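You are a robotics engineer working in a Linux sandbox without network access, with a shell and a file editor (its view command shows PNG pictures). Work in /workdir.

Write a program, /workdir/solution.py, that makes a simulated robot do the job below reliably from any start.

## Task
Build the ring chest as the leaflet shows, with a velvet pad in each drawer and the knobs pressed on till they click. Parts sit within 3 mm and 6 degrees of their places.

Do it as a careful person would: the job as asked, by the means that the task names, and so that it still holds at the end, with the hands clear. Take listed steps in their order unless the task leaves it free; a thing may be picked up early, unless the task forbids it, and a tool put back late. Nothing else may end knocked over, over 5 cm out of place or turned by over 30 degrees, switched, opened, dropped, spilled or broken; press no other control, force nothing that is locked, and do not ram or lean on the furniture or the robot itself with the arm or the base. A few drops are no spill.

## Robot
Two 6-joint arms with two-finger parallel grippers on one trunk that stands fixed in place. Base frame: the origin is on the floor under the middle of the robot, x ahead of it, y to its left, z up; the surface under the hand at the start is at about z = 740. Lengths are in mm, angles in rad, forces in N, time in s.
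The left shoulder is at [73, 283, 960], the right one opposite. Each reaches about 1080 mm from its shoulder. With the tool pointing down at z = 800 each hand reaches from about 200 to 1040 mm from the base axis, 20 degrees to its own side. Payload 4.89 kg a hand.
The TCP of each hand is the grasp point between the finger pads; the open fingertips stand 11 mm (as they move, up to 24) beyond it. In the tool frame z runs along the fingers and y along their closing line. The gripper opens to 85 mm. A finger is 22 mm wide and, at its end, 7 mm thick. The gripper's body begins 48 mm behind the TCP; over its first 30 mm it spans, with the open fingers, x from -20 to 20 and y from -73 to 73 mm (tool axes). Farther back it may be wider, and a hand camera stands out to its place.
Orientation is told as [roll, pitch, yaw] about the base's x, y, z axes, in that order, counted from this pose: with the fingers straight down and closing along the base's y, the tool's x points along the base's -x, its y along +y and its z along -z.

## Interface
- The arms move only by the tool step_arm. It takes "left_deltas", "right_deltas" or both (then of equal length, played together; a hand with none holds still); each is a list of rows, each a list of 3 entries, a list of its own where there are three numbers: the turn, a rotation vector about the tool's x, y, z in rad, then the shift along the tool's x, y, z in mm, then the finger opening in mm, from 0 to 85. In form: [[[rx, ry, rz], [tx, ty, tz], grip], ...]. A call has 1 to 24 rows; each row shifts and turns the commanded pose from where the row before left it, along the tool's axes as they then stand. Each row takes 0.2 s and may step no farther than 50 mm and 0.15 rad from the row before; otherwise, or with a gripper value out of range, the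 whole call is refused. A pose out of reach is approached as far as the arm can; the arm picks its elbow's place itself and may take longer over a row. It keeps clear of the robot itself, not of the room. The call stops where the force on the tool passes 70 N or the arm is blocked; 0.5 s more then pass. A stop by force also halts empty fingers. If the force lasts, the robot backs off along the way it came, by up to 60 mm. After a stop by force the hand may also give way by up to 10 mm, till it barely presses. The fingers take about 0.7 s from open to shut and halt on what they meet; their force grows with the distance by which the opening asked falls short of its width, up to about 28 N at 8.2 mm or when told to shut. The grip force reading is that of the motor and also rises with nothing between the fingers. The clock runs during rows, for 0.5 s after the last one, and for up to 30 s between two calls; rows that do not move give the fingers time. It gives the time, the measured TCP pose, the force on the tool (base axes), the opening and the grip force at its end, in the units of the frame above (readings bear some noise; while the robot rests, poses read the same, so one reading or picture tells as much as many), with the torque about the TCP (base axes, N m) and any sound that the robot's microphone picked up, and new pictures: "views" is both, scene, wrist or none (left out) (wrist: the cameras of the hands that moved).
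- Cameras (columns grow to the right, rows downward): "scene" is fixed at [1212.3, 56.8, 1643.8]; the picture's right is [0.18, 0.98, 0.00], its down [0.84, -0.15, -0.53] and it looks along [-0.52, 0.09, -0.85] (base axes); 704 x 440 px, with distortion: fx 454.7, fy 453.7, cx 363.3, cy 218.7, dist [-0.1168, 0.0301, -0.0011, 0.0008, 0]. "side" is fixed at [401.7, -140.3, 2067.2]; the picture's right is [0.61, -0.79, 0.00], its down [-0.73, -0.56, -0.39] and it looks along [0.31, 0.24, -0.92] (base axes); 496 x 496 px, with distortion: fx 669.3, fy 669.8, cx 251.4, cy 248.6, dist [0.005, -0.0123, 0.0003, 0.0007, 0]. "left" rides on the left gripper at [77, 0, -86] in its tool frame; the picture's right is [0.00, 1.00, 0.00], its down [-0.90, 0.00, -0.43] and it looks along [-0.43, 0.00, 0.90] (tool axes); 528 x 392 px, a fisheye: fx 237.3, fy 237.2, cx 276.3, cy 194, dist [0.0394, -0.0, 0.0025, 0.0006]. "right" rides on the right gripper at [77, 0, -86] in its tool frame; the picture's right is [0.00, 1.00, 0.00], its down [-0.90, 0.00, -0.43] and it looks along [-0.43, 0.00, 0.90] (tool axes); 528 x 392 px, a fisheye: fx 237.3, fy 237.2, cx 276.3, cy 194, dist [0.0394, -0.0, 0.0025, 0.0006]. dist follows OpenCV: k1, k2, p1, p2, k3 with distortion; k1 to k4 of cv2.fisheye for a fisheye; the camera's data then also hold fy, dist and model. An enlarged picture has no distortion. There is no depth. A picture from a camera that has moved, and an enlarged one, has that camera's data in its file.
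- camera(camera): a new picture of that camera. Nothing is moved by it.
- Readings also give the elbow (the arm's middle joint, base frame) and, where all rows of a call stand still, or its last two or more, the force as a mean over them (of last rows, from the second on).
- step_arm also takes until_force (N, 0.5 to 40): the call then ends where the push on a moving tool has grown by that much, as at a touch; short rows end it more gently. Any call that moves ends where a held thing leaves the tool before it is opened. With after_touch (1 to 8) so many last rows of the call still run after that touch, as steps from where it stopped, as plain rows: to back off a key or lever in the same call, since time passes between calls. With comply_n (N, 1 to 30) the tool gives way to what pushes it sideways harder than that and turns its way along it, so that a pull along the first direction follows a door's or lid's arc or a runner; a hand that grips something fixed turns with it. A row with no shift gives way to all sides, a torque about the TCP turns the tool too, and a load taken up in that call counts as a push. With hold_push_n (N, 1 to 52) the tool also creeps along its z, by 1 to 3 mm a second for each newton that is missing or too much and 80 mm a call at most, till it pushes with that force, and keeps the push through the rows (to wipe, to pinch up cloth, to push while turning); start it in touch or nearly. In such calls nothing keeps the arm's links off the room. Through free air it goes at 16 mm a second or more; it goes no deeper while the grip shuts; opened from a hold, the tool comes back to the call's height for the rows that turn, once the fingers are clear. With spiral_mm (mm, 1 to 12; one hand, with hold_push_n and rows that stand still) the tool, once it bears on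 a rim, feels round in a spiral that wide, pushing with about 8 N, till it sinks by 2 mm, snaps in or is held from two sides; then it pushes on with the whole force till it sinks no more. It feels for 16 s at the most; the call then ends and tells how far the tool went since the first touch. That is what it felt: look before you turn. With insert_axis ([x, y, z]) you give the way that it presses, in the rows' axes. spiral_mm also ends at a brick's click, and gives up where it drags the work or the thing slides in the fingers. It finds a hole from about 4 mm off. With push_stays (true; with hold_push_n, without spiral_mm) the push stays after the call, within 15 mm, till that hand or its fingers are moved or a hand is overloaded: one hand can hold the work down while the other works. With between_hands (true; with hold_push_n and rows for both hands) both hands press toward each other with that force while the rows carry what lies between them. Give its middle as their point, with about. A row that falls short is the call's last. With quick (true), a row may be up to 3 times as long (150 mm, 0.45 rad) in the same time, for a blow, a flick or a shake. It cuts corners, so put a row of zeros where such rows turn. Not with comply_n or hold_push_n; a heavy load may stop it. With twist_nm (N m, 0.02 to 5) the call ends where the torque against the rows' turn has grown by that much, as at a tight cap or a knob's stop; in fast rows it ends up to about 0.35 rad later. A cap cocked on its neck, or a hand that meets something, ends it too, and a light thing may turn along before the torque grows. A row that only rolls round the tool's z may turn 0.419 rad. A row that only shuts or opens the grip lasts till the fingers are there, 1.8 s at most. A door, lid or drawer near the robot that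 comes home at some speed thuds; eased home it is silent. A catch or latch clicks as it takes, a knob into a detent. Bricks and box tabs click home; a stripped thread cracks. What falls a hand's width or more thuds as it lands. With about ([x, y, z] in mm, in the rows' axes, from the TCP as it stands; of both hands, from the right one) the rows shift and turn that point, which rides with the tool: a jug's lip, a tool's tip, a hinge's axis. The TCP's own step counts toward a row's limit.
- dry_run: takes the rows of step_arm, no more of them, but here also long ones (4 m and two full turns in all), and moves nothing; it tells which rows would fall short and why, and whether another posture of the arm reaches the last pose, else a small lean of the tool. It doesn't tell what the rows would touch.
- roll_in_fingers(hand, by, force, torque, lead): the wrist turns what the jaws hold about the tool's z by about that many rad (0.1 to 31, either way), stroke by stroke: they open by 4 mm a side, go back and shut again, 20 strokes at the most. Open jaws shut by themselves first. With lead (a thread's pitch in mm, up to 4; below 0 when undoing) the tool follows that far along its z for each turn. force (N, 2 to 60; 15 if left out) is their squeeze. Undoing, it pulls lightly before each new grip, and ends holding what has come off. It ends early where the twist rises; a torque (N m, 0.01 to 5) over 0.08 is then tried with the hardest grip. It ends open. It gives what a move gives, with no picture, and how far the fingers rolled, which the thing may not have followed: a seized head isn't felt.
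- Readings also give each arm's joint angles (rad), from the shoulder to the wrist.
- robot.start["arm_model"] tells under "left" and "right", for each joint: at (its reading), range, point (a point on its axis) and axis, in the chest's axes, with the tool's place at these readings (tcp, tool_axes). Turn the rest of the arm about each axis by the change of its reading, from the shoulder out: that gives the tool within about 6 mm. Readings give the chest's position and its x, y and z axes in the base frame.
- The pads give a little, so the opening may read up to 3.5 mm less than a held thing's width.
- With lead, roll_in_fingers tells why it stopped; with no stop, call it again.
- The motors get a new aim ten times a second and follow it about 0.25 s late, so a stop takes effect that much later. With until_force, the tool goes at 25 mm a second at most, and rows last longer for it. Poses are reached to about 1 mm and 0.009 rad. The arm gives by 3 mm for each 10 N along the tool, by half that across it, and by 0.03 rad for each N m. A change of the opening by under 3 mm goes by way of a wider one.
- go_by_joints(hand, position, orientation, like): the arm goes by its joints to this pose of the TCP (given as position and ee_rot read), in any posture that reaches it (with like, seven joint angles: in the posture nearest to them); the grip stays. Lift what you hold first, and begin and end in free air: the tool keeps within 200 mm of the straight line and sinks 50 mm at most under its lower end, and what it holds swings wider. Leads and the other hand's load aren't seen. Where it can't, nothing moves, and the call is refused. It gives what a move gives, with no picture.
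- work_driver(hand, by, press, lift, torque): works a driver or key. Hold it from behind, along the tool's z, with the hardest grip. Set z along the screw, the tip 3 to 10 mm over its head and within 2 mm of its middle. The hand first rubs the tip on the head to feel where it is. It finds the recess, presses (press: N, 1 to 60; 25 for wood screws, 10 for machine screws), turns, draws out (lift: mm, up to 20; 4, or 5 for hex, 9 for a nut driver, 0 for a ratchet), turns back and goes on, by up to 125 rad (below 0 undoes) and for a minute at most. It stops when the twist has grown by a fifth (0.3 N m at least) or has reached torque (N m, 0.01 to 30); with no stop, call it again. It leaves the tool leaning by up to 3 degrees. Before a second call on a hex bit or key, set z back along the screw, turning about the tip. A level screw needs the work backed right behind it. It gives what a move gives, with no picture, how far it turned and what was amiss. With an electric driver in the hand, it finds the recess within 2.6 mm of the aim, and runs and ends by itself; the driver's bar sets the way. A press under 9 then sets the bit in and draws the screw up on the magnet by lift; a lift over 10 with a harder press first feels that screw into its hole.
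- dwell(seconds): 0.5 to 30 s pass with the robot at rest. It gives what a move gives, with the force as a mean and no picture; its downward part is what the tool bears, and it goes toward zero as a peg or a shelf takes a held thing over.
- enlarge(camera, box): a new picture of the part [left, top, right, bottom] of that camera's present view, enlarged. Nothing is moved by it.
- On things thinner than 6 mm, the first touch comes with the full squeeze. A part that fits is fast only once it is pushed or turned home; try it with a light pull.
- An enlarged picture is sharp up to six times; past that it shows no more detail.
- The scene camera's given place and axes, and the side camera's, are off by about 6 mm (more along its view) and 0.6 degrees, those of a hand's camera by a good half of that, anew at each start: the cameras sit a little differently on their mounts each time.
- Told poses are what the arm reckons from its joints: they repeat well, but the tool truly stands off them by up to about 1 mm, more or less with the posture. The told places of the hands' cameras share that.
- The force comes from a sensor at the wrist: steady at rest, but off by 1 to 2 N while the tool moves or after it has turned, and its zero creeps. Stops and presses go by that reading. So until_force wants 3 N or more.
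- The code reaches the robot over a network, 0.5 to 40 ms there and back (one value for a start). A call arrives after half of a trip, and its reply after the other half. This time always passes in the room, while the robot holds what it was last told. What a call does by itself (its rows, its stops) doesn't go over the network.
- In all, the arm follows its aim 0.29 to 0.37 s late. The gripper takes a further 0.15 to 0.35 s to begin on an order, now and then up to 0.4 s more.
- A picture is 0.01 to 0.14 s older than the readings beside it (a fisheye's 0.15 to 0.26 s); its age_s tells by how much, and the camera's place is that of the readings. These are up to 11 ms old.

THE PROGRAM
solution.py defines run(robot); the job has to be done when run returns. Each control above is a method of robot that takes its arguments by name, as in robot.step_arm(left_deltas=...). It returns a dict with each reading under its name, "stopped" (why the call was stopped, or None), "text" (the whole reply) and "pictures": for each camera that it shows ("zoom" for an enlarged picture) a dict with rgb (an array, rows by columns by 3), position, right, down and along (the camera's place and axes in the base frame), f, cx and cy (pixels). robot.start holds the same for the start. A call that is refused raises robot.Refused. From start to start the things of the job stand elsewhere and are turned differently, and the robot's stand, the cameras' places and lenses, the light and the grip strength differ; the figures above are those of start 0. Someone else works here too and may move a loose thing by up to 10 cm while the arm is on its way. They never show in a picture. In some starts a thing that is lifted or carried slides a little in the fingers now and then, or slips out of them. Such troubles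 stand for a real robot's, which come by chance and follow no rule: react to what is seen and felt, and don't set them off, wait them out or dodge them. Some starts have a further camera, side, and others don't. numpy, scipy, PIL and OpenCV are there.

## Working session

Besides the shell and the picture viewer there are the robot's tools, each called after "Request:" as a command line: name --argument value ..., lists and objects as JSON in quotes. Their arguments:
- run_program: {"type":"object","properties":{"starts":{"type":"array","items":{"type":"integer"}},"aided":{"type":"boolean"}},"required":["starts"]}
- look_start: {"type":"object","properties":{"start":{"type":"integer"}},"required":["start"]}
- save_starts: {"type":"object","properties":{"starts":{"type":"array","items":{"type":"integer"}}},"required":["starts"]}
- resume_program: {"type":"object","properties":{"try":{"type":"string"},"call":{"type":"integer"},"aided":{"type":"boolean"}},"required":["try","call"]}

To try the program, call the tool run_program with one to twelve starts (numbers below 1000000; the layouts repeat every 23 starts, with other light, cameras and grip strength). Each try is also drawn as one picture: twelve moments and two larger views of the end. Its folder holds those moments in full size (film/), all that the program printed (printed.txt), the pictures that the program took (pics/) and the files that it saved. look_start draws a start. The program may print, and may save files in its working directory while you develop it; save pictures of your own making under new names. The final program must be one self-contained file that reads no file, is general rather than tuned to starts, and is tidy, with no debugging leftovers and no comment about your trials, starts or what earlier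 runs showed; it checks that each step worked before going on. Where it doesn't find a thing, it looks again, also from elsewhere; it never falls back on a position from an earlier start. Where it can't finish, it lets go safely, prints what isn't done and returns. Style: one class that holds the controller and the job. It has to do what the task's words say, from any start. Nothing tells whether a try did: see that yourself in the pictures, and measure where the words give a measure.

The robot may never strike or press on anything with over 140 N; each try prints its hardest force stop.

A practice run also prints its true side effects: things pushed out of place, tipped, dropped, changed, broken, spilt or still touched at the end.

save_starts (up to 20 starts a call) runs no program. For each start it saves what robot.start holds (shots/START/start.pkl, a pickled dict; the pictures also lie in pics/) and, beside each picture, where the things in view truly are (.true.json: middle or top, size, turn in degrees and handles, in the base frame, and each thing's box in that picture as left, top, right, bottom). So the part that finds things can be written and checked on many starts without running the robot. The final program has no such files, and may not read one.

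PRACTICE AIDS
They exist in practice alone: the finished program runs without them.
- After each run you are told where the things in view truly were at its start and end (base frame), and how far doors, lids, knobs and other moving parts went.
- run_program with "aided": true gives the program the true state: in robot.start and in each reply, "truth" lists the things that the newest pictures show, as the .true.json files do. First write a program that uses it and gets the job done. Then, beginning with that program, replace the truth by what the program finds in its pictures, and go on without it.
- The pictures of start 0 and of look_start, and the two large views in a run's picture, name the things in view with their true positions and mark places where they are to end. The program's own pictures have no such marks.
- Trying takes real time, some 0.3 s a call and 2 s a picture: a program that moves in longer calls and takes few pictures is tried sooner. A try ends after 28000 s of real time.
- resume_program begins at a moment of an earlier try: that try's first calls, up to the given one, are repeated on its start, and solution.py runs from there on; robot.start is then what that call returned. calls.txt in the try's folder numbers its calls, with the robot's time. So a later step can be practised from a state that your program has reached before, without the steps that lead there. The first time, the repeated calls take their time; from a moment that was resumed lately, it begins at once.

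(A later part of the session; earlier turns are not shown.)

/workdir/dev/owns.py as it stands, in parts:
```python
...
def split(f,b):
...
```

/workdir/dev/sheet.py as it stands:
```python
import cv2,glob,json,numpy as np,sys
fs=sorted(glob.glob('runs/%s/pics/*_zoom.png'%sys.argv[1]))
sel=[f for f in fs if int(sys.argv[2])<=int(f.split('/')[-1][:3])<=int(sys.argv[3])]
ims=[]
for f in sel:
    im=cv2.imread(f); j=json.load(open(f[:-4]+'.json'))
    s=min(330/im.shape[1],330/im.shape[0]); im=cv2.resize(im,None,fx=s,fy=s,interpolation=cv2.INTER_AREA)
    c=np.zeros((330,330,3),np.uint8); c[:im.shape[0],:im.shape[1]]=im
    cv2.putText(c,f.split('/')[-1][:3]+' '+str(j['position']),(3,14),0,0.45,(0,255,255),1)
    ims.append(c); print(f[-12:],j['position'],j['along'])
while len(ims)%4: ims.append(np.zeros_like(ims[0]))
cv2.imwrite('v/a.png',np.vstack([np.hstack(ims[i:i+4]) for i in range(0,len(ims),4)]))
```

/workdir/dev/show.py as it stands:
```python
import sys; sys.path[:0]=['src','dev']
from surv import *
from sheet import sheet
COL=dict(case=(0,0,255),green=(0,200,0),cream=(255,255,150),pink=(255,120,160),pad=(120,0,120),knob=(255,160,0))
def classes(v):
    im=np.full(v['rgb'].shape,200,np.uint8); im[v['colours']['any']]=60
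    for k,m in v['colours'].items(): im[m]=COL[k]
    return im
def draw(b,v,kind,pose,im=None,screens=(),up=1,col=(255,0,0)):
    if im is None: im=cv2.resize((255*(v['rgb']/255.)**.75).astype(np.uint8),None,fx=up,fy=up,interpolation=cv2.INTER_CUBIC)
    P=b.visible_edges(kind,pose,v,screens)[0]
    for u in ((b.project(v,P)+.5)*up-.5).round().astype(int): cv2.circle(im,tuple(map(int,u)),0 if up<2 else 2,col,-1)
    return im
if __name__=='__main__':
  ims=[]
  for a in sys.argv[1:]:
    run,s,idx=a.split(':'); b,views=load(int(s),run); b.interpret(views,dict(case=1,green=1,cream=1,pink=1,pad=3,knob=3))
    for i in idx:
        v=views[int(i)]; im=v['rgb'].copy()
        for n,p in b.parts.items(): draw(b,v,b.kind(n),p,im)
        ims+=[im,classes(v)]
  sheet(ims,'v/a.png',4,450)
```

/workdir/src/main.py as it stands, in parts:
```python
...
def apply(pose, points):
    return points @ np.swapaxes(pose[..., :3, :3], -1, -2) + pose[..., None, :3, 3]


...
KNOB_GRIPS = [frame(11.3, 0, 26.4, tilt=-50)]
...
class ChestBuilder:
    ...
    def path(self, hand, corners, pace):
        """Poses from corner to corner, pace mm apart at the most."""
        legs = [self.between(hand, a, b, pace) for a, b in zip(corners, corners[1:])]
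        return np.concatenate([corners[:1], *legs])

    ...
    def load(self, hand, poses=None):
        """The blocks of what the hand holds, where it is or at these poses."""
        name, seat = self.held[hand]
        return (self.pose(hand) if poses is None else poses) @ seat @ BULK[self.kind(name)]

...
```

Request:
run_program --starts '[99]'

```text
start 99: the program ran to its end; ended at 1356 s after 576 calls; force stops 0; side effects: none; picture: runs/040_start99/film.png
truly, at the start (base frame, mm): ring chest case middle [855.0, 250.0, 796.0], turned 87.0 degrees; ring drawer middle [692.0, 293.0, 755.0], turned -97.0 degrees; velvet ring pad middle [890.0, 79.0, 751.0], turned 65.0 degrees; ring drawer middle [766.0, 399.0, 755.0], turned -101.0 degrees; velvet ring pad middle [827.0, -27.0, 751.0], turned 16.0 degrees; ring drawer middle [980.0, 433.0, 755.0], turned -117.0 degrees; velvet ring pad middle [690.0, 131.0, 751.0], turned 130.0 degrees; brass drawer knob middle [971.0, 281.0, 748.0], turned -154.0 degrees; brass drawer knob middle [754.0, -70.0, 748.0], turned 106.0 degrees; brass drawer knob middle [851.0, -167.0, 748.0], turned 51.0 degrees
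truly, at the end (base frame, mm): ring chest case middle [778.0, 50.0, 807.0], turned -166.0 degrees; ring drawer middle [774.0, 62.0, 766.0], turned -165.0 degrees; velvet ring pad middle [763.0, 100.0, 787.0], turned 17.0 degrees; ring drawer middle [763.0, 103.0, 787.0], turned -163.0 degrees; velvet ring pad middle [765.0, 138.0, 805.0], turned -166.0 degrees; ring drawer middle [764.0, 140.0, 805.0], turned -166.0 degrees; velvet ring pad middle [776.0, 60.0, 766.0], turned 15.0 degrees; brass drawer knob middle [969.0, 283.0, 748.0], turned -148.0 degrees; brass drawer knob middle [763.0, 102.0, 752.0], turned -160.0 degrees; brass drawer knob middle [751.0, 142.0, 771.0], turned -147.0 degrees
                                                                                                                                                                                                                                                                                                                                                                                                                                                                                                                                                                                                                                                                                                                                                                                                                                                                                                                                                                                                                                                                                                                                                                                                                                                                                                                                                                                                                                                                                                                                                                                                                                                                                                                                                        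                                                                                                                                                                                                                                                                                                                                                                                                                                                                                                                                                                                                                                                                                                                                                                                                                            
END 3 3 2 1443
```

```bash
cd /workdir; cp src/main.py solution.py; awk '/===== the knob on the pink/{c++} c==1' runs/040_start99/printed.txt | cut -c1-330 | head -80; grep "=====" runs/040_start99/printed.txt
```

```text
#377 t=862.6 ===== the knob on the pink drawer 904
#380 t=872.6   fit130 case [97] match 0.84 d [0.35 0.69 0.14] [ 0.33 -0.04 -0.36]
#380 t=872.6   fit131 pink [97] match 0.68 d [-0.38 -0.05  0.2 ] [0.   0.01 0.09]
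#380 t=872.6   fit132 knob [97] match 0.14 d [-0.14  0.08  0.05] [-0. -0. -0.]
#380 t=872.6   proud 0.4 pink
#380 t=872.6   fit133 cream [97] match 0.67 d [-0.45 -0.01  0.28] [0.   0.   0.05]
#380 t=872.6     share cream left 0.81
#380 t=872.6   fit134 knob [97] match 0.89 d [-0.07  0.    0.05] [ 0. -0.  0.]
#380 t=872.6   proud 0.5 cream
#380 t=872.6   fit135 green [97] match 0.79 d [-0.28  0.4   0.27] [-0.   -0.   -0.01]
#380 t=872.6     share green left 0.79
#380 t=872.6   fit136 knob [97] match 0.87 d [-0.12 -0.02  0.12] [-0.  0.  0.]
#380 t=872.6   proud 0.3 green
#380 t=872.6 pick left knob 0 [962.46 290.9  766.21 135.   -50.     0.  ]
#384 t=889.8   fit137 knob [98] match 1.00 d [-0.08  0.05 -0.09] [-0. -0.  0.]
#386 t=893.3    touch left short [-0.49 -0.12 -0.6 ] F [0.0, -0.4, 0.1] False 
#388 t=896.3     lifted, width 14.8 True
#394 t=920.1    touch right short [ 2.09  0.27 11.2 ] F [-0.3, 0.1, 0.8] True [7.1, -1.8, 5.4]
#396 t=923.8   fit138 case [99] match 0.71 d [-0.69  0.13 -0.03] [-0.    0.    0.17]
#397 t=923.8   fit139 case [100] match 0.76 d [-1.17  0.38  0.31] [0.   0.   0.13]
#397 t=923.8   fit140 pink [100] match 0.72 d [-0.03 -0.04 -0.02] [ 0.   -0.    0.03]
#399 t=929.1   fit141 knob [101] match 0.96 d [ 0.13 -0.47 -0.27] [-0.13 -0.08  0.1 ]
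#401 t=935.4   settled 2 [0.25 0.1  0.36] [ 0.1  -0.04  0.37]
#402 t=935.4   fit142 knob [102] match 1.00 d [-1.53  0.04 -0.12] [-0.01  5.89  0.  ]
#404 t=940.9   settled 2 [ 0.14  0.04 -0.39] [ 0.02 -0.04 -0.  ]
#405 t=940.9   fit143 knob [103] match 1.00 d [-0.07 -0.   -0.3 ] [-0.01  0.29  0.  ]
#406 t=943.6    touch left short [-2.44  0.6   2.09] F [-0.5, 1.3, -0.8] True [0.8, -2.8, 15.7]
#409 t=948.0   fit144 case [104] match 0.20 d [ 2.82  1.64 -0.02] [0.   0.   0.16]
Trouble: the case isn't where it was seen
#412 t=959.5 put left [971.05 283.07 740.41 135.     0.    -0.  ]
#416 t=978.0    touch left short [-0.22  0.45  0.9 ] F [0.5, -0.2, 2.7] False 
#429 t=1003.9 survey [105, 108] case(776,59,104) knob0(967,285,-0) 
#38 t=82.2 ===== the pad in the green drawer 90
#66 t=139.3 ===== the green drawer in the case 153
#122 t=268.4 ===== the pad in the cream drawer 288
#152 t=330.9 ===== the cream drawer in the case 339
#195 t=428.1 ===== the pad in the pink drawer 428
#236 t=519.2 ===== the pink drawer in the case 511
#281 t=626.5 ===== the knob on the green drawer 638
#327 t=740.8 ===== the knob on the cream drawer 761
#377 t=862.6 ===== the knob on the pink drawer 904
#429 t=1003.9 ===== the knob on the pink drawer 1116
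#442 t=1034.3 ===== the knob on the pink drawer 1146
#455 t=1064.8 ===== the knob on the pink drawer 1175
#468 t=1095.3 ===== the knob on the pink drawer 1202
#481 t=1125.5 ===== the knob on the pink drawer 1232
#494 t=1156.3 ===== the knob on the pink drawer 1259
#507 t=1187.3 ===== the knob on the pink drawer 1288
#520 t=1218.0 ===== the knob on the pink drawer 1315
#533 t=1248.5 ===== the knob on the pink drawer 1342
#546 t=1279.0 ===== the knob on the pink drawer 1369
#559 t=1309.7 ===== the knob on the pink drawer 1397
#572 t=1340.7 ===== the knob on the pink drawer 1428
```

```bash
cd /workdir; awk '/===== the knob on the green/{c=1} /===== the knob on the pink/{c=0} c==1' runs/040_start99/printed.txt | cut -c1-330 | grep -E "touch|snap|knob \[|settled|step_arm"; echo; grep -h -B3 -A1 "snap" runs/03[56]_start*/printed.txt | grep -E "touch left" | cut -c1-150 | head -80; cat dev/rep.py
```

```text
#284 t=636.1   fit87 knob [72] match 0.10 d [-0.06  0.03  0.02] [-0. -0.  0.]
#284 t=636.1   fit89 knob [72] match 0.18 d [-0.58  0.13  0.44] [-0. -0. -0.]
#284 t=636.1   fit91 knob [72] match 0.24 d [-0.36 -0.15  0.32] [ 0. -0. -0.]
#288 t=650.4   fit92 knob [73] match 0.98 d [-0.06  0.03 -0.05] [ 0. -0.  0.]
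#290 t=654.0    touch left short [-0.36  0.63 -0.04] F [0.0, -0.4, -0.1] False 
#298 t=679.1    touch right short [ 1.89 -0.48 10.87] F [0.6, -0.3, 1.7] True [0.7, -2.0, -6.0]
#303 t=687.2   fit96 knob [76] match 0.96 d [ 0.17 -0.46 -0.42] [-0.09 -0.25  0.1 ]
#306 t=695.9   settled 3 [-0.07  0.23 -0.72] [-0.09 -0.26 -0.01]
#307 t=695.9   fit97 knob [77] match 1.00 d [0.11 0.06 0.25] [ 0.04 -0.08 -0.01]
   #308 t=698.8 step_arm STOP heard: snap
#308 t=698.8    touch left short [-2.53 -0.37  3.08] F [0.6, 0.1, -0.1] True [-0.4, -3.1, 16.3]
#317 t=715.6   fit100 knob [78] match 0.10 d [-0.08  0.1   0.03] [-0. -0. -0.]
#317 t=715.6   fit102 knob [78] match 0.19 d [-0.61  0.09  0.46] [-0. -0.  0.]
#317 t=715.6   fit104 knob [78] match 0.82 d [-0.12 -0.03  0.09] [0. 0. 0.]
#330 t=751.0   fit108 knob [83] match 0.10 d [-0.41 -0.    0.21] [ 0. -0. -0.]
#330 t=751.0   fit110 knob [83] match 0.16 d [-0.64 -0.13  0.48] [ 0. -0. -0.]
#330 t=751.0   fit112 knob [83] match 0.79 d [-0.11 -0.01  0.13] [-0.  0. -0.]
#334 t=767.4   fit113 knob [84] match 0.98 d [-0.06 -0.   -0.05] [ 0.  0. -0.]
#336 t=771.0    touch left short [0.13 0.16 0.24] F [0.0, -0.1, -0.2] False 
#344 t=797.0    touch right short [ 1.64 -0.91 11.11] F [0.0, -0.3, 1.1] True [-0.1, -2.1, -5.7]
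#349 t=805.3   fit117 knob [87] match 0.97 d [-1.1  -0.51 -1.29] [-0.18  5.71  0.11]
#350 t=809.0   settled 1 [ 0.4  -0.15 -0.15] [-0.08 -0.03 -0.09]
#351 t=809.0   fit118 knob [88] match 1.00 d [1.54 0.04 1.39] [ 0.06 -5.73 -0.01]
#352 t=811.8   settled 1 [ 0.35 -0.22 -0.01] [-0.   -0.26  0.04]
#353 t=811.8   fit119 knob [89] match 1.00 d [-1.49 -0.02 -0.61] [-0.04  5.36  0.02]
#354 t=814.7   settled 1 [-0.06 -0.28 -0.19] [-0.   -0.23 -0.08]
#355 t=814.7   fit120 knob [90] match 1.00 d [1.43 0.02 0.75] [ 0.05 -5.39 -0.01]
#356 t=817.5   settled 1 [0.18 0.14 0.19] [ 0.1  -0.12  0.14]
#357 t=817.5   fit121 knob [91] match 1.00 d [0.04 0.02 0.05] [ 0.05 -0.1   0.  ]
   #358 t=820.4 step_arm  heard: snap
#358 t=820.4    touch left short [-2.69  0.46  2.28] F [-3.7, 7.6, -0.9] False [-1.0, -3.8, 15.8]
#367 t=837.3   fit124 knob [92] match 0.10 d [-0.16  0.08  0.06] [-0. -0. -0.]
#367 t=837.3   fit126 knob [92] match 0.87 d [-0.05 -0.    0.  ] [-0. -0. -0.]
#367 t=837.3   fit128 knob [92] match 0.83 d [-0.12 -0.02  0.1 ] [-0.  0.  0.]

#615 t=1494.3    touch left short [-2.08 -0.02  2.07] F [0.6, 0.5, -0.8] True [1.2, -1.3, 15.9]
#756 t=1866.4    touch left short [-2.04  0.08  2.85] F [0.3, 0.4, -0.7] True [1.5, -3.9, 15.3]
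#815 t=2016.1    touch left short [-3.32  0.04  2.11] F [0.1, 0.6, -0.4] True [1.3, -1.1, 16.1]
#318 t=711.3    touch left short [-2.9   0.09  2.01] F [-2.8, 5.9, -0.2] False [-0.7, -0.9, 15.9]
#362 t=829.3    touch left short [-2.81  0.54  2.3 ] F [-4.3, 6.6, -0.5] False [0.3, -1.0, 15.0]
#406 t=946.2    touch left short [-3.19  0.35  3.08] F [-4.0, 7.4, -0.2] False [0.0, -2.8, 16.5]
#310 t=700.5    touch left short [-2.37 -0.1   2.47] F [0.0, -0.2, -1.2] True [-2.0, -4.1, 16.0]
#354 t=819.2    touch left short [-2.89  0.14  3.24] F [0.2, 0.5, -1.4] True [-0.4, -3.3, 16.7]
#447 t=1053.4    touch left short [-2.7   0.45  2.49] F [0.7, 0.5, 0.2] True [0.4, -3.0, 15.0]
#302 t=697.9    touch left short [-2.14 -0.73  2.34] F [-0.4, 0.2, -1.0] True [0.3, -1.5, 15.7]
#348 t=818.7    touch left short [-1.89 -0.7   2.81] F [-0.3, -0.4, -0.9] True [-0.1, -1.7, 16.5]
#392 t=931.5    touch left short [-2.18  0.42  2.01] F [-5.1, 6.3, -0.1] False [-0.7, -1.8, 16.2]
#300 t=666.9    touch left short [-2.17  0.63  2.52] F [1.1, 0.3, -0.3] True [0.3, -2.5, 15.9]
#366 t=835.2    touch left short [-2.09  0.88  1.82] F [-4.4, 6.6, 0.0] False [0.8, -1.3, 14.9]
#410 t=952.1    touch left short [-2.64  1.54  2.5 ] F [-3.9, 7.7, 0.0] False [0.0, -2.8, 15.0]
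#327 t=744.0    touch left short [-2.64  0.38  2.1 ] F [-1.1, 6.8, -0.4] False [-0.5, -1.9, 15.2]
#381 t=878.6    touch left short [-3.12 -0.4   3.57] F [-0.3, 0.9, -0.7] True [-0.3, -2.6, 16.3]
#427 t=997.6    touch left short [-2.95  0.33  1.75] F [-1.8, 8.1, -1.4] False [-0.4, -1.2, 16.1]
#330 t=741.1    touch left short [-2.94 -0.11  3.58] F [0.1, 1.8, -0.4] True [-0.9, -3.3, 16.1]
#376 t=862.3    touch left short [-2.53  0.28  2.69] F [-0.1, 1.0, -0.5] True [-0.6, -1.0, 16.4]
#419 t=977.2    touch left short [-2.44  0.46  2.54] F [-1.5, 7.1, -0.9] False [-0.7, -1.1, 16.9]
#327 t=761.5    touch left short [-2.1  -0.3   2.07] F [-0.2, 0.0, -0.3] True [0.4, -2.4, 15.2]
#371 t=877.9    touch left short [-2.46  1.17  1.6 ] F [-5.9, 6.0, -0.5] False [1.4, -1.6, 15.7]
#412 t=985.1    touch left short [-2.24 -0.11  2.26] F [0.0, -0.7, -0.6] True [2.3, -1.1, 15.5]
#293 t=647.4    touch left short [-1.51  0.17  2.49] F [-0.1, 0.3, -0.3] True [0.7, -4.7, 14.9]
#335 t=754.0    touch left short [-2.84  0.61  2.44] F [0.1, -0.3, -1.0] True [0.9, -0.2, 16.3]
#380 t=866.8    touch left short [-3.12  0.11  2.75] F [0.5, 0.4, -0.2] True [0.6, -2.1, 15.1]
#327 t=749.1    touch left short [-2.81 -0.01  2.08] F [-7.1, 2.7, 0.8] False [1.2, 0.9, 16.0]
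#385 t=894.0    touch left short [-2.65 -0.51  2.18] F [0.2, -0.2, -0.3] True [0.0, -1.0, 16.0]
#441 t=1037.5    touch left short [-2.59  0.08  2.03] F [-7.8, 2.2, 2.6] False [0.5, -1.2, 15.6]
#312 t=699.6    touch left short [-2.31  0.09  2.09] F [-4.4, 6.7, -0.5] False [-0.2, -2.1, 16.1]
#356 t=815.0    touch left short [-2.88  0.76  2.27] F [-3.3, 7.7, 0.5] False [-0.7, -3.2, 15.8]
#402 t=940.0    touch left short [-1.81  0.18  2.87] F [0.0, 0.8, -0.6] True [1.0, -3.9, 15.2]
#336 t=762.8    touch left short [-2.6   0.44  2.58] F [0.1, -0.2, -0.4] True [-1.1, -0.7, 17.2]
#393 t=910.6    touch left short [-2.72  0.17  2.73] F [0.0, -0.2, -0.8] True [1.8, -1.6, 16.5]
#451 t=1065.7    touch left short [-2.18  0.82  2.87] F [0.0, 0.4, -0.6] True [1.6, -1.0, 14.8]
#323 t=772.0    touch left short [-3.05 -0.22  2.8 ] F [-0.9, 1.1, -0.1] True [-0.6, -1.9, 16.3]
#365 t=887.5    touch left short [-2.64  0.89  2.47] F [-2.1, 8.2, 0.1] False [-0.7, -1.0, 15.0]
#409 t=1011.1    touch left short [-2.41 -0.03  2.43] F [-0.2, 1.4, -0.4] True [-0.6, -3.9, 16.2]
#320 t=726.0    touch left short [-2.15 -0.2   2.19] F [-3.7, 7.9, 0.1] False [-1.2, -2.0, 16.0]
#363 t=840.4    touch left short [-2.57  0.49  2.63] F [0.3, 0.7, -0.8] True [-0.1, -3.6, 15.7]
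#406 t=957.4    touch left short [-2.25  0.69  1.95] F [-4.4, 5.9, 0.0] False [-0.8, -1.1, 15.7]
#333 t=750.0    touch left short [-1.87 -0.04  2.35] F [-4.5, 6.3, -1.0] False [0.4, -2.2, 15.9]
#378 t=870.0    touch left short [-3.03 -0.66  2.82] F [0.1, 0.9, -0.5] True [-0.6, -2.1, 15.5]
#421 t=986.8    touch left short [-2.96  0.38  2.68] F [-3.4, 7.2, -0.2] False [-0.3, -1.8, 15.8]
#378 t=889.7    touch left short [-1.96  0.04  1.6 ] F [-4.3, 7.4, -1.0] False [0.8, -1.8, 15.6]
#539 t=1291.9    touch left short [-2.9  -0.43  2.79] F [0.4, 0.4, -0.8] True [0.4, -1.4, 16.4]
#595 t=1430.3    touch left short [-3.59  0.35  2.86] F [0.8, -0.4, -0.4] True [3.3, -1.2, 15.5]
#323 t=743.7    touch left short [-2.71  0.04  2.23] F [0.9, 0.2, 0.4] True [1.6, -1.1, 15.7]
#365 t=857.1    touch left short [-2.3   0.13  1.95] F [1.0, 0.2, 1.2] True [1.5, -1.2, 16.3]
#422 t=1009.7    touch left short [-2.52  0.43  1.75] F [-6.5, 3.7, 0.6] False [0.4, -0.3, 15.9]
#305 t=663.7    touch left short [-1.57  0.24  1.43] F [-4.2, 3.3, 0.5] False [0.1, -1.2, 15.3]
#348 t=778.6    touch left short [-2.61 -0.15  1.98] F [-0.3, -0.3, 0.1] True [3.1, 0.4, 17.5]
#394 t=897.8    touch left short [-2.46 -0.11  3.11] F [-0.2, -0.1, -0.3] True [3.8, -3.6, 15.3]
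#334 t=748.2    touch left short [-2.3   0.55  2.12] F [-4.3, 7.2, -1.4] False [0.1, -2.5, 16.1]
#378 t=864.5    touch left short [-2.33  0.3   2.47] F [0.2, 0.4, -0.2] True [0.3, -2.6, 15.8]
#436 t=1014.7    touch left short [-1.98  0.24  2.95] F [1.3, 1.4, -0.9] True [-0.9, -3.1, 15.5]
#309 t=693.4    touch left short [-2.36  0.6   2.43] F [-2.3, 8.7, 1.1] False [-1.1, -3.0, 15.8]
#353 t=808.5    touch left short [-2.97 -0.34  2.89] F [0.4, 0.2, -0.4] True [-0.7, -4.0, 16.0]
#396 t=922.4    touch left short [-2.37 -0.18  2.21] F [0.1, 0.6, -0.4] True [-0.6, -3.7, 15.4]
#291 t=671.6    touch left short [-2.85  0.54  2.58] F [-3.1, 6.2, 1.5] False [-2.1, -2.9, 15.3]
#333 t=784.8    touch left short [-3.13  0.32  2.33] F [-3.9, 6.3, 0.4] False [-0.3, -2.6, 15.6]
#376 t=900.8    touch left short [-3.02  0.52  2.82] F [3.4, -0.5, 0.5] True [0.8, -2.1, 16.1]
#311 t=718.8    touch left short [-2.35  0.14  2.11] F [-6.6, 6.1, 0.3] False [1.2, -0.3, 14.7]
#355 t=835.3    touch left short [-2.22 -0.2   2.25] F [-0.2, 0.4, 0.0] True [1.2, -0.7, 15.9]
#413 t=986.6    touch left short [-2.08  0.33  1.59] F [-7.5, 4.0, 0.2] False [2.4, -0.6, 14.4]
#340 t=763.9    touch left short [-2.73  0.28  2.27] F [-4.9, 7.0, -0.4] False [-0.5, -2.1, 16.6]
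#381 t=869.9    touch left short [-2.67  0.38  2.13] F [-5.5, 6.0, -0.6] False [2.1, -2.6, 16.1]
#426 t=990.1    touch left short [-2.04  0.08  2.34] F [0.2, 0.3, -0.4] True [0.6, -2.8, 15.6]
import sys,pickle; sys.path[:0]=['src','dev']
from main import *
from show import draw,classes
from sheet import sheet
np.set_printoptions(precision=2,suppress=True,linewidth=160)
class R: Refused=ZeroDivisionError
def openrun(d):
    import glob
    d=glob.glob(f'runs/{d}')[0]; L=pickle.load(open(d+'/log.pkl','rb'))
    for v in L['views']: v['rgb']=cv2.imdecode(v['rgb'],1); v['smooth']=cv2.GaussianBlur(v['rgb'].astype(np.float32),(0,0),.8)
    r=R(); r.start=pickle.load(open('shots/0/start.pkl','rb')); b=ChestBuilder(r); b.scores={}
    return b,L['views'],L['fits']
def screens_of(f):
    return f['a'][2] if len(f['a'])>2 else f['k'].get('screens',())
def refit(b,V,f):
    b.hold=f.get('hold',0); b.closed=f.get('closed',set()); b.knobbed=f.get('knobbed',set()); b.mount=dict(f['mount0']); b.level=dict(f['level']); return b.fit(f['kind'],f['pose'],V[f['views'][0]],*f['a'],**f['k'])
if __name__=='__main__':
    b,V,F=openrun(sys.argv[1]); ims=[]; tags=[]; args=sys.argv[2:]; again='re' in args
    up=2
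    for a in args:
        if a=='re': continue
        if a[0]=='v': ims.append((255*(V[int(a[1:])]['rgb']/255.)**.75).astype(np.uint8)); tags.append(a); continue
        f=F[int(a)]; b.mount=dict(f['mount']); b.level=dict(f['level']); out=f['out']; b.hold=f.get('hold',0); b.closed=f.get('closed',set()); b.knobbed=f.get('knobbed',set())
        if again: out=refit(b,V,f); print(a,out[1],(inv(f['out'][0])@out[0])[:3,3])
        for i in f['views']: ims.append(draw(b,V[i],f['kind'],out[0],screens=screens_of(f),up=up)); tags.append(f"fit{a} v{i} {out[1]:.2f}")
    n=len(ims); sheet(ims,'v/a.png',min(n,2 if n<5 else 3 if n<10 else 4),{1:1056,2:800,3:700,4:700}.get(n,528 if n<10 else 400),tags)
```

```bash
cd /workdir; mv dev/sheet.py dev/pics.py; ls dev/__pycache__ | grep sheet; cat > dev/sheet.py <<'E'
import cv2,numpy as np
def sheet(ims,path,cols,size,tags=None):
    out=[]
    for i,im in enumerate(ims):
        s=min(size/im.shape[1],size*.8/im.shape[0]); im=cv2.resize(im,None,fx=s,fy=s,interpolation=cv2.INTER_AREA)
        c=np.zeros((int(size*.8)+1,size+1,3),np.uint8); c[:im.shape[0],:im.shape[1]]=im
        if tags: cv2.putText(c,str(tags[i]),(3,14),0,0.5,(255,255,0),1)
        out.append(c)
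    while len(out)%cols: out.append(np.zeros_like(out[0]))
    cv2.imwrite(path,np.vstack([np.hstack(out[i:i+cols]) for i in range(0,len(out),cols)])[...,::-1])
E
cat dev/show.py; python3 dev/rep.py 040_start99 141 142 118 119
```

```text
import sys; sys.path[:0]=['src','dev']
from surv import *
from sheet import sheet
COL=dict(case=(0,0,255),green=(0,200,0),cream=(255,255,150),pink=(255,120,160),pad=(120,0,120),knob=(255,160,0))
def classes(v):
    im=np.full(v['rgb'].shape,200,np.uint8); im[v['colours']['any']]=60
    for k,m in v['colours'].items(): im[m]=COL[k]
    return im
def draw(b,v,kind,pose,im=None,screens=(),up=1,col=(255,0,0)):
    if im is None: im=cv2.resize((255*(v['rgb']/255.)**.75).astype(np.uint8),None,fx=up,fy=up,interpolation=cv2.INTER_CUBIC)
    P=b.visible_edges(kind,pose,v,screens)[0]
    for u in ((b.project(v,P)+.5)*up-.5).round().astype(int): cv2.circle(im,tuple(map(int,u)),0 if up<2 else 2,col,-1)
    return im
if __name__=='__main__':
  ims=[]
  for a in sys.argv[1:]:
    run,s,idx=a.split(':'); b,views=load(int(s),run); b.interpret(views,dict(case=1,green=1,cream=1,pink=1,pad=3,knob=3))
    for i in idx:
        v=views[int(i)]; im=v['rgb'].copy()
        for n,p in b.parts.items(): draw(b,v,b.kind(n),p,im)
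        ims+=[im,classes(v)]
  sheet(ims,'v/a.png',4,450)ls: cannot access 'dev/__pycache__': No such file or directory
```

View /workdir/v/a.png

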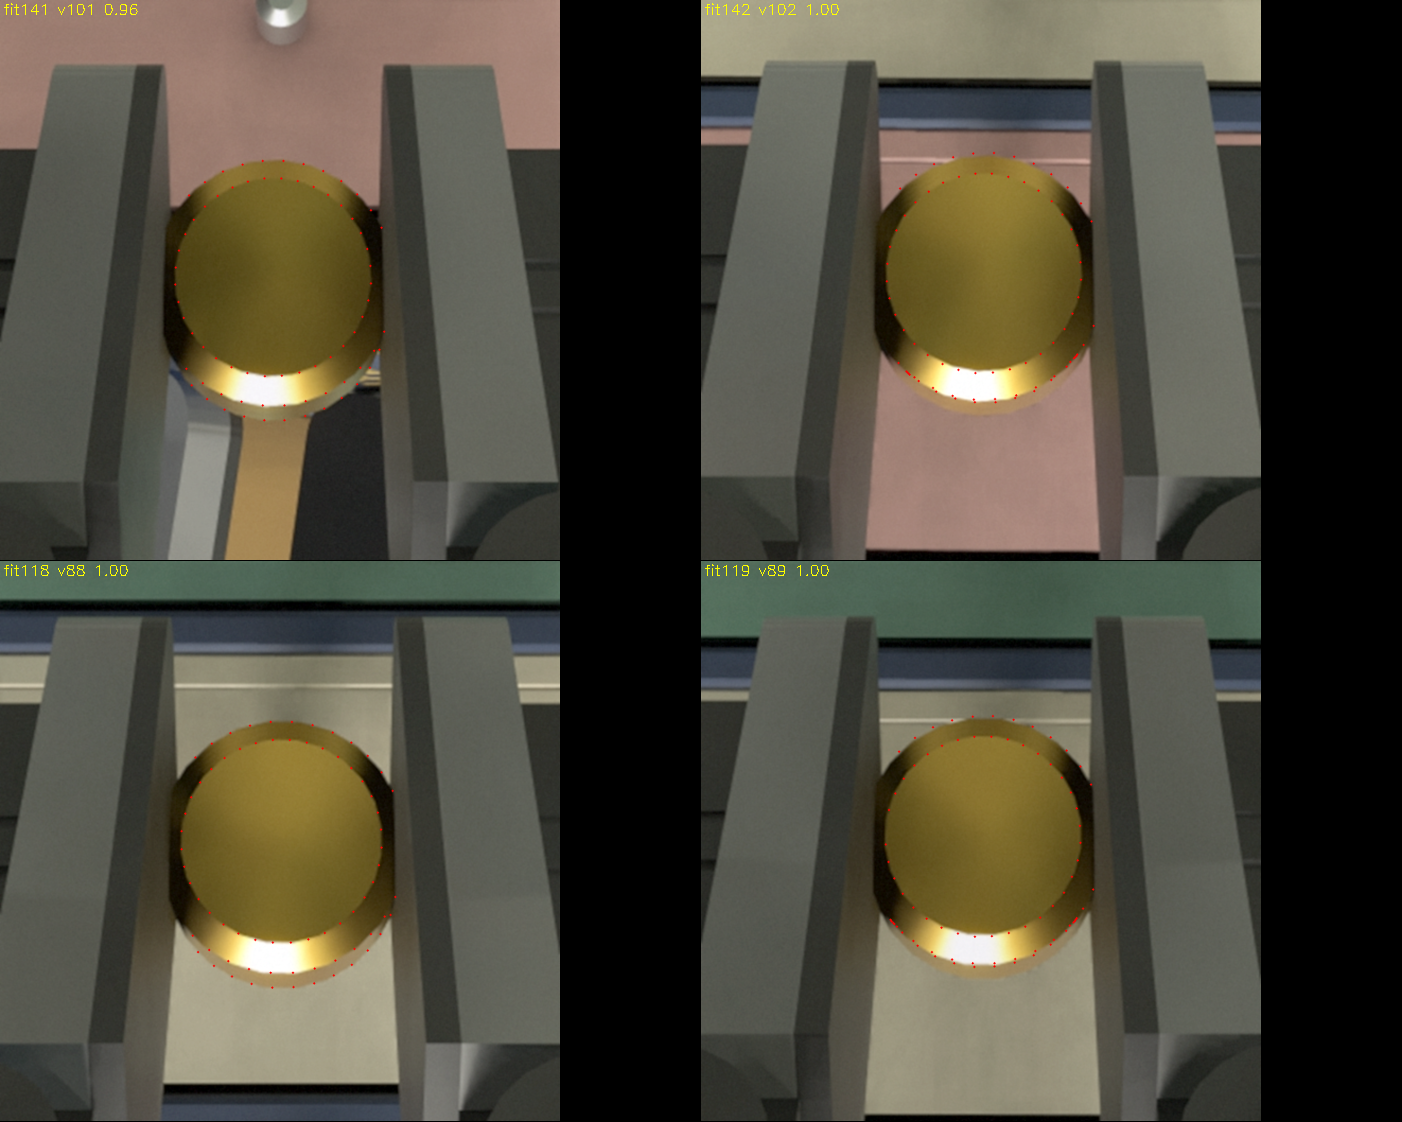

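```bash
cd /workdir; ls runs/*/log.pkl | cut -d/ -f2 | cut -c1-3 | uniq -c | tr '\n' ' '; cat > dev/kt.py <<'E'
import sys,pickle,glob; sys.path[:0]=['src','dev']
from main import *
np.set_printoptions(precision=2,suppress=True,linewidth=160)
rows=[];keep=[]
for d in sorted(glob.glob('runs/0[234]*/log.pkl')):
    if int(d[5:8])<27: continue
    L=pickle.load(open(d,'rb'))
    for i,f in enumerate(L['fits']):
        if f.get('kind')=='knob' and 'pivot' in f['k'] and np.ndim(f['pose'])==3 and len(f['pose'])==5:
            v=L['views'][f['views'][0]]
            seat=inv(v['pose'])@f['out'][0]; before=inv(v['pose'])@f['pose'][0]
            nom=inv(KNOB_GRIPS[0]); e=inv(nom)@seat; eb=inv(nom)@before
            tilt=np.degrees(np.arctan2(e[0,2],e[2,2])); tb=np.degrees(np.arctan2(eb[0,2],eb[2,2]))
            head=apply(e,np.array([[0,0,12.]]))[0]-[0,0,12]
            rows.append((tilt,*head)); keep.append((d.split('/')[1],i,f,v))
            if abs(tilt)>1.6 or abs(tilt-tb)>1.5 or norm(head[[0,2]])>2.2: print(d.split('/')[1],i,'tilt %.1f before %.1f'%(tilt,tb),head,'match %.2f'%f['out'][1])
rows=np.array(rows); print(len(rows),np.percentile(rows,[1,5,25,50,75,95,99],axis=0))
pickle.dump(keep,open('/tmp/knobfits.pkl','wb'))
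E
OMP_NUM_THREADS=1 python3 dev/kt.py
```

```text
      1 004       1 005       1 008      12 009      12 010       1 011       1 012       1 013       1 014       1 015       1 016       1 017       1 018       6 019      12 020      12 025       1 030      12 031      12 033       1 034      12 035      12 036       1 037       3 038       1 040 033_start65 95 tilt 5.2 before 0.0 [-0.05  0.19 -1.3 ] match 1.00
033_start65 96 tilt 0.2 before 5.2 [ 0.34  0.19 -0.19] match 1.00
033_start65 97 tilt 5.4 before 0.2 [-0.    0.18 -0.71] match 1.00
033_start65 98 tilt 0.2 before 5.4 [ 0.34  0.18 -0.23] match 1.00
033_start65 119 tilt 5.6 before 0.1 [-0.18  0.11 -0.92] match 1.00
033_start65 120 tilt 5.8 before 5.6 [-0.17  0.12 -0.88] match 1.00
033_start70 116 tilt -1.8 before 0.0 [ 0.06 -0.2   0.79] match 1.00
033_start70 117 tilt -1.7 before -1.8 [ 0.1  -0.17  0.9 ] match 1.00
035_start74 230 tilt -4.8 before 0.0 [ 1.77  1.35 -2.02] match 0.75
035_start74 231 tilt -4.7 before -4.8 [ 1.74  1.36 -2.  ] match 0.78
035_start76 101 tilt -3.5 before -0.0 [ 1.14  0.04 -1.7 ] match 1.00
035_start76 102 tilt -3.5 before -3.5 [ 1.04  0.01 -1.97] match 1.00
040_start99 117 tilt 5.7 before 0.0 [ 0.09 -0.48 -1.35] match 0.97
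040_start99 118 tilt -0.0 before 5.7 [ 0.57 -0.45 -0.06] match 1.00
040_start99 119 tilt 5.3 before -0.0 [ 0.2  -0.46 -0.72] match 1.00
040_start99 120 tilt -0.0 before 5.3 [ 0.56 -0.44 -0.06] match 1.00
040_start99 142 tilt 5.8 before -0.1 [-0.18 -0.4  -0.46] match 1.00
040_start99 143 tilt 6.1 before 5.8 [-0.22 -0.4  -0.75] match 1.00
353 [[-2.59 -1.32 -0.44 -1.63]
 [-0.55 -0.7  -0.21 -0.83]
 [-0.24 -0.34 -0.05 -0.08]
 [-0.1   0.05  0.08  0.28]
 [ 0.03  0.44  0.22  0.8 ]
 [ 0.25  1.03  0.42  1.18]
 [ 5.65  1.47  1.34  1.33]]
```

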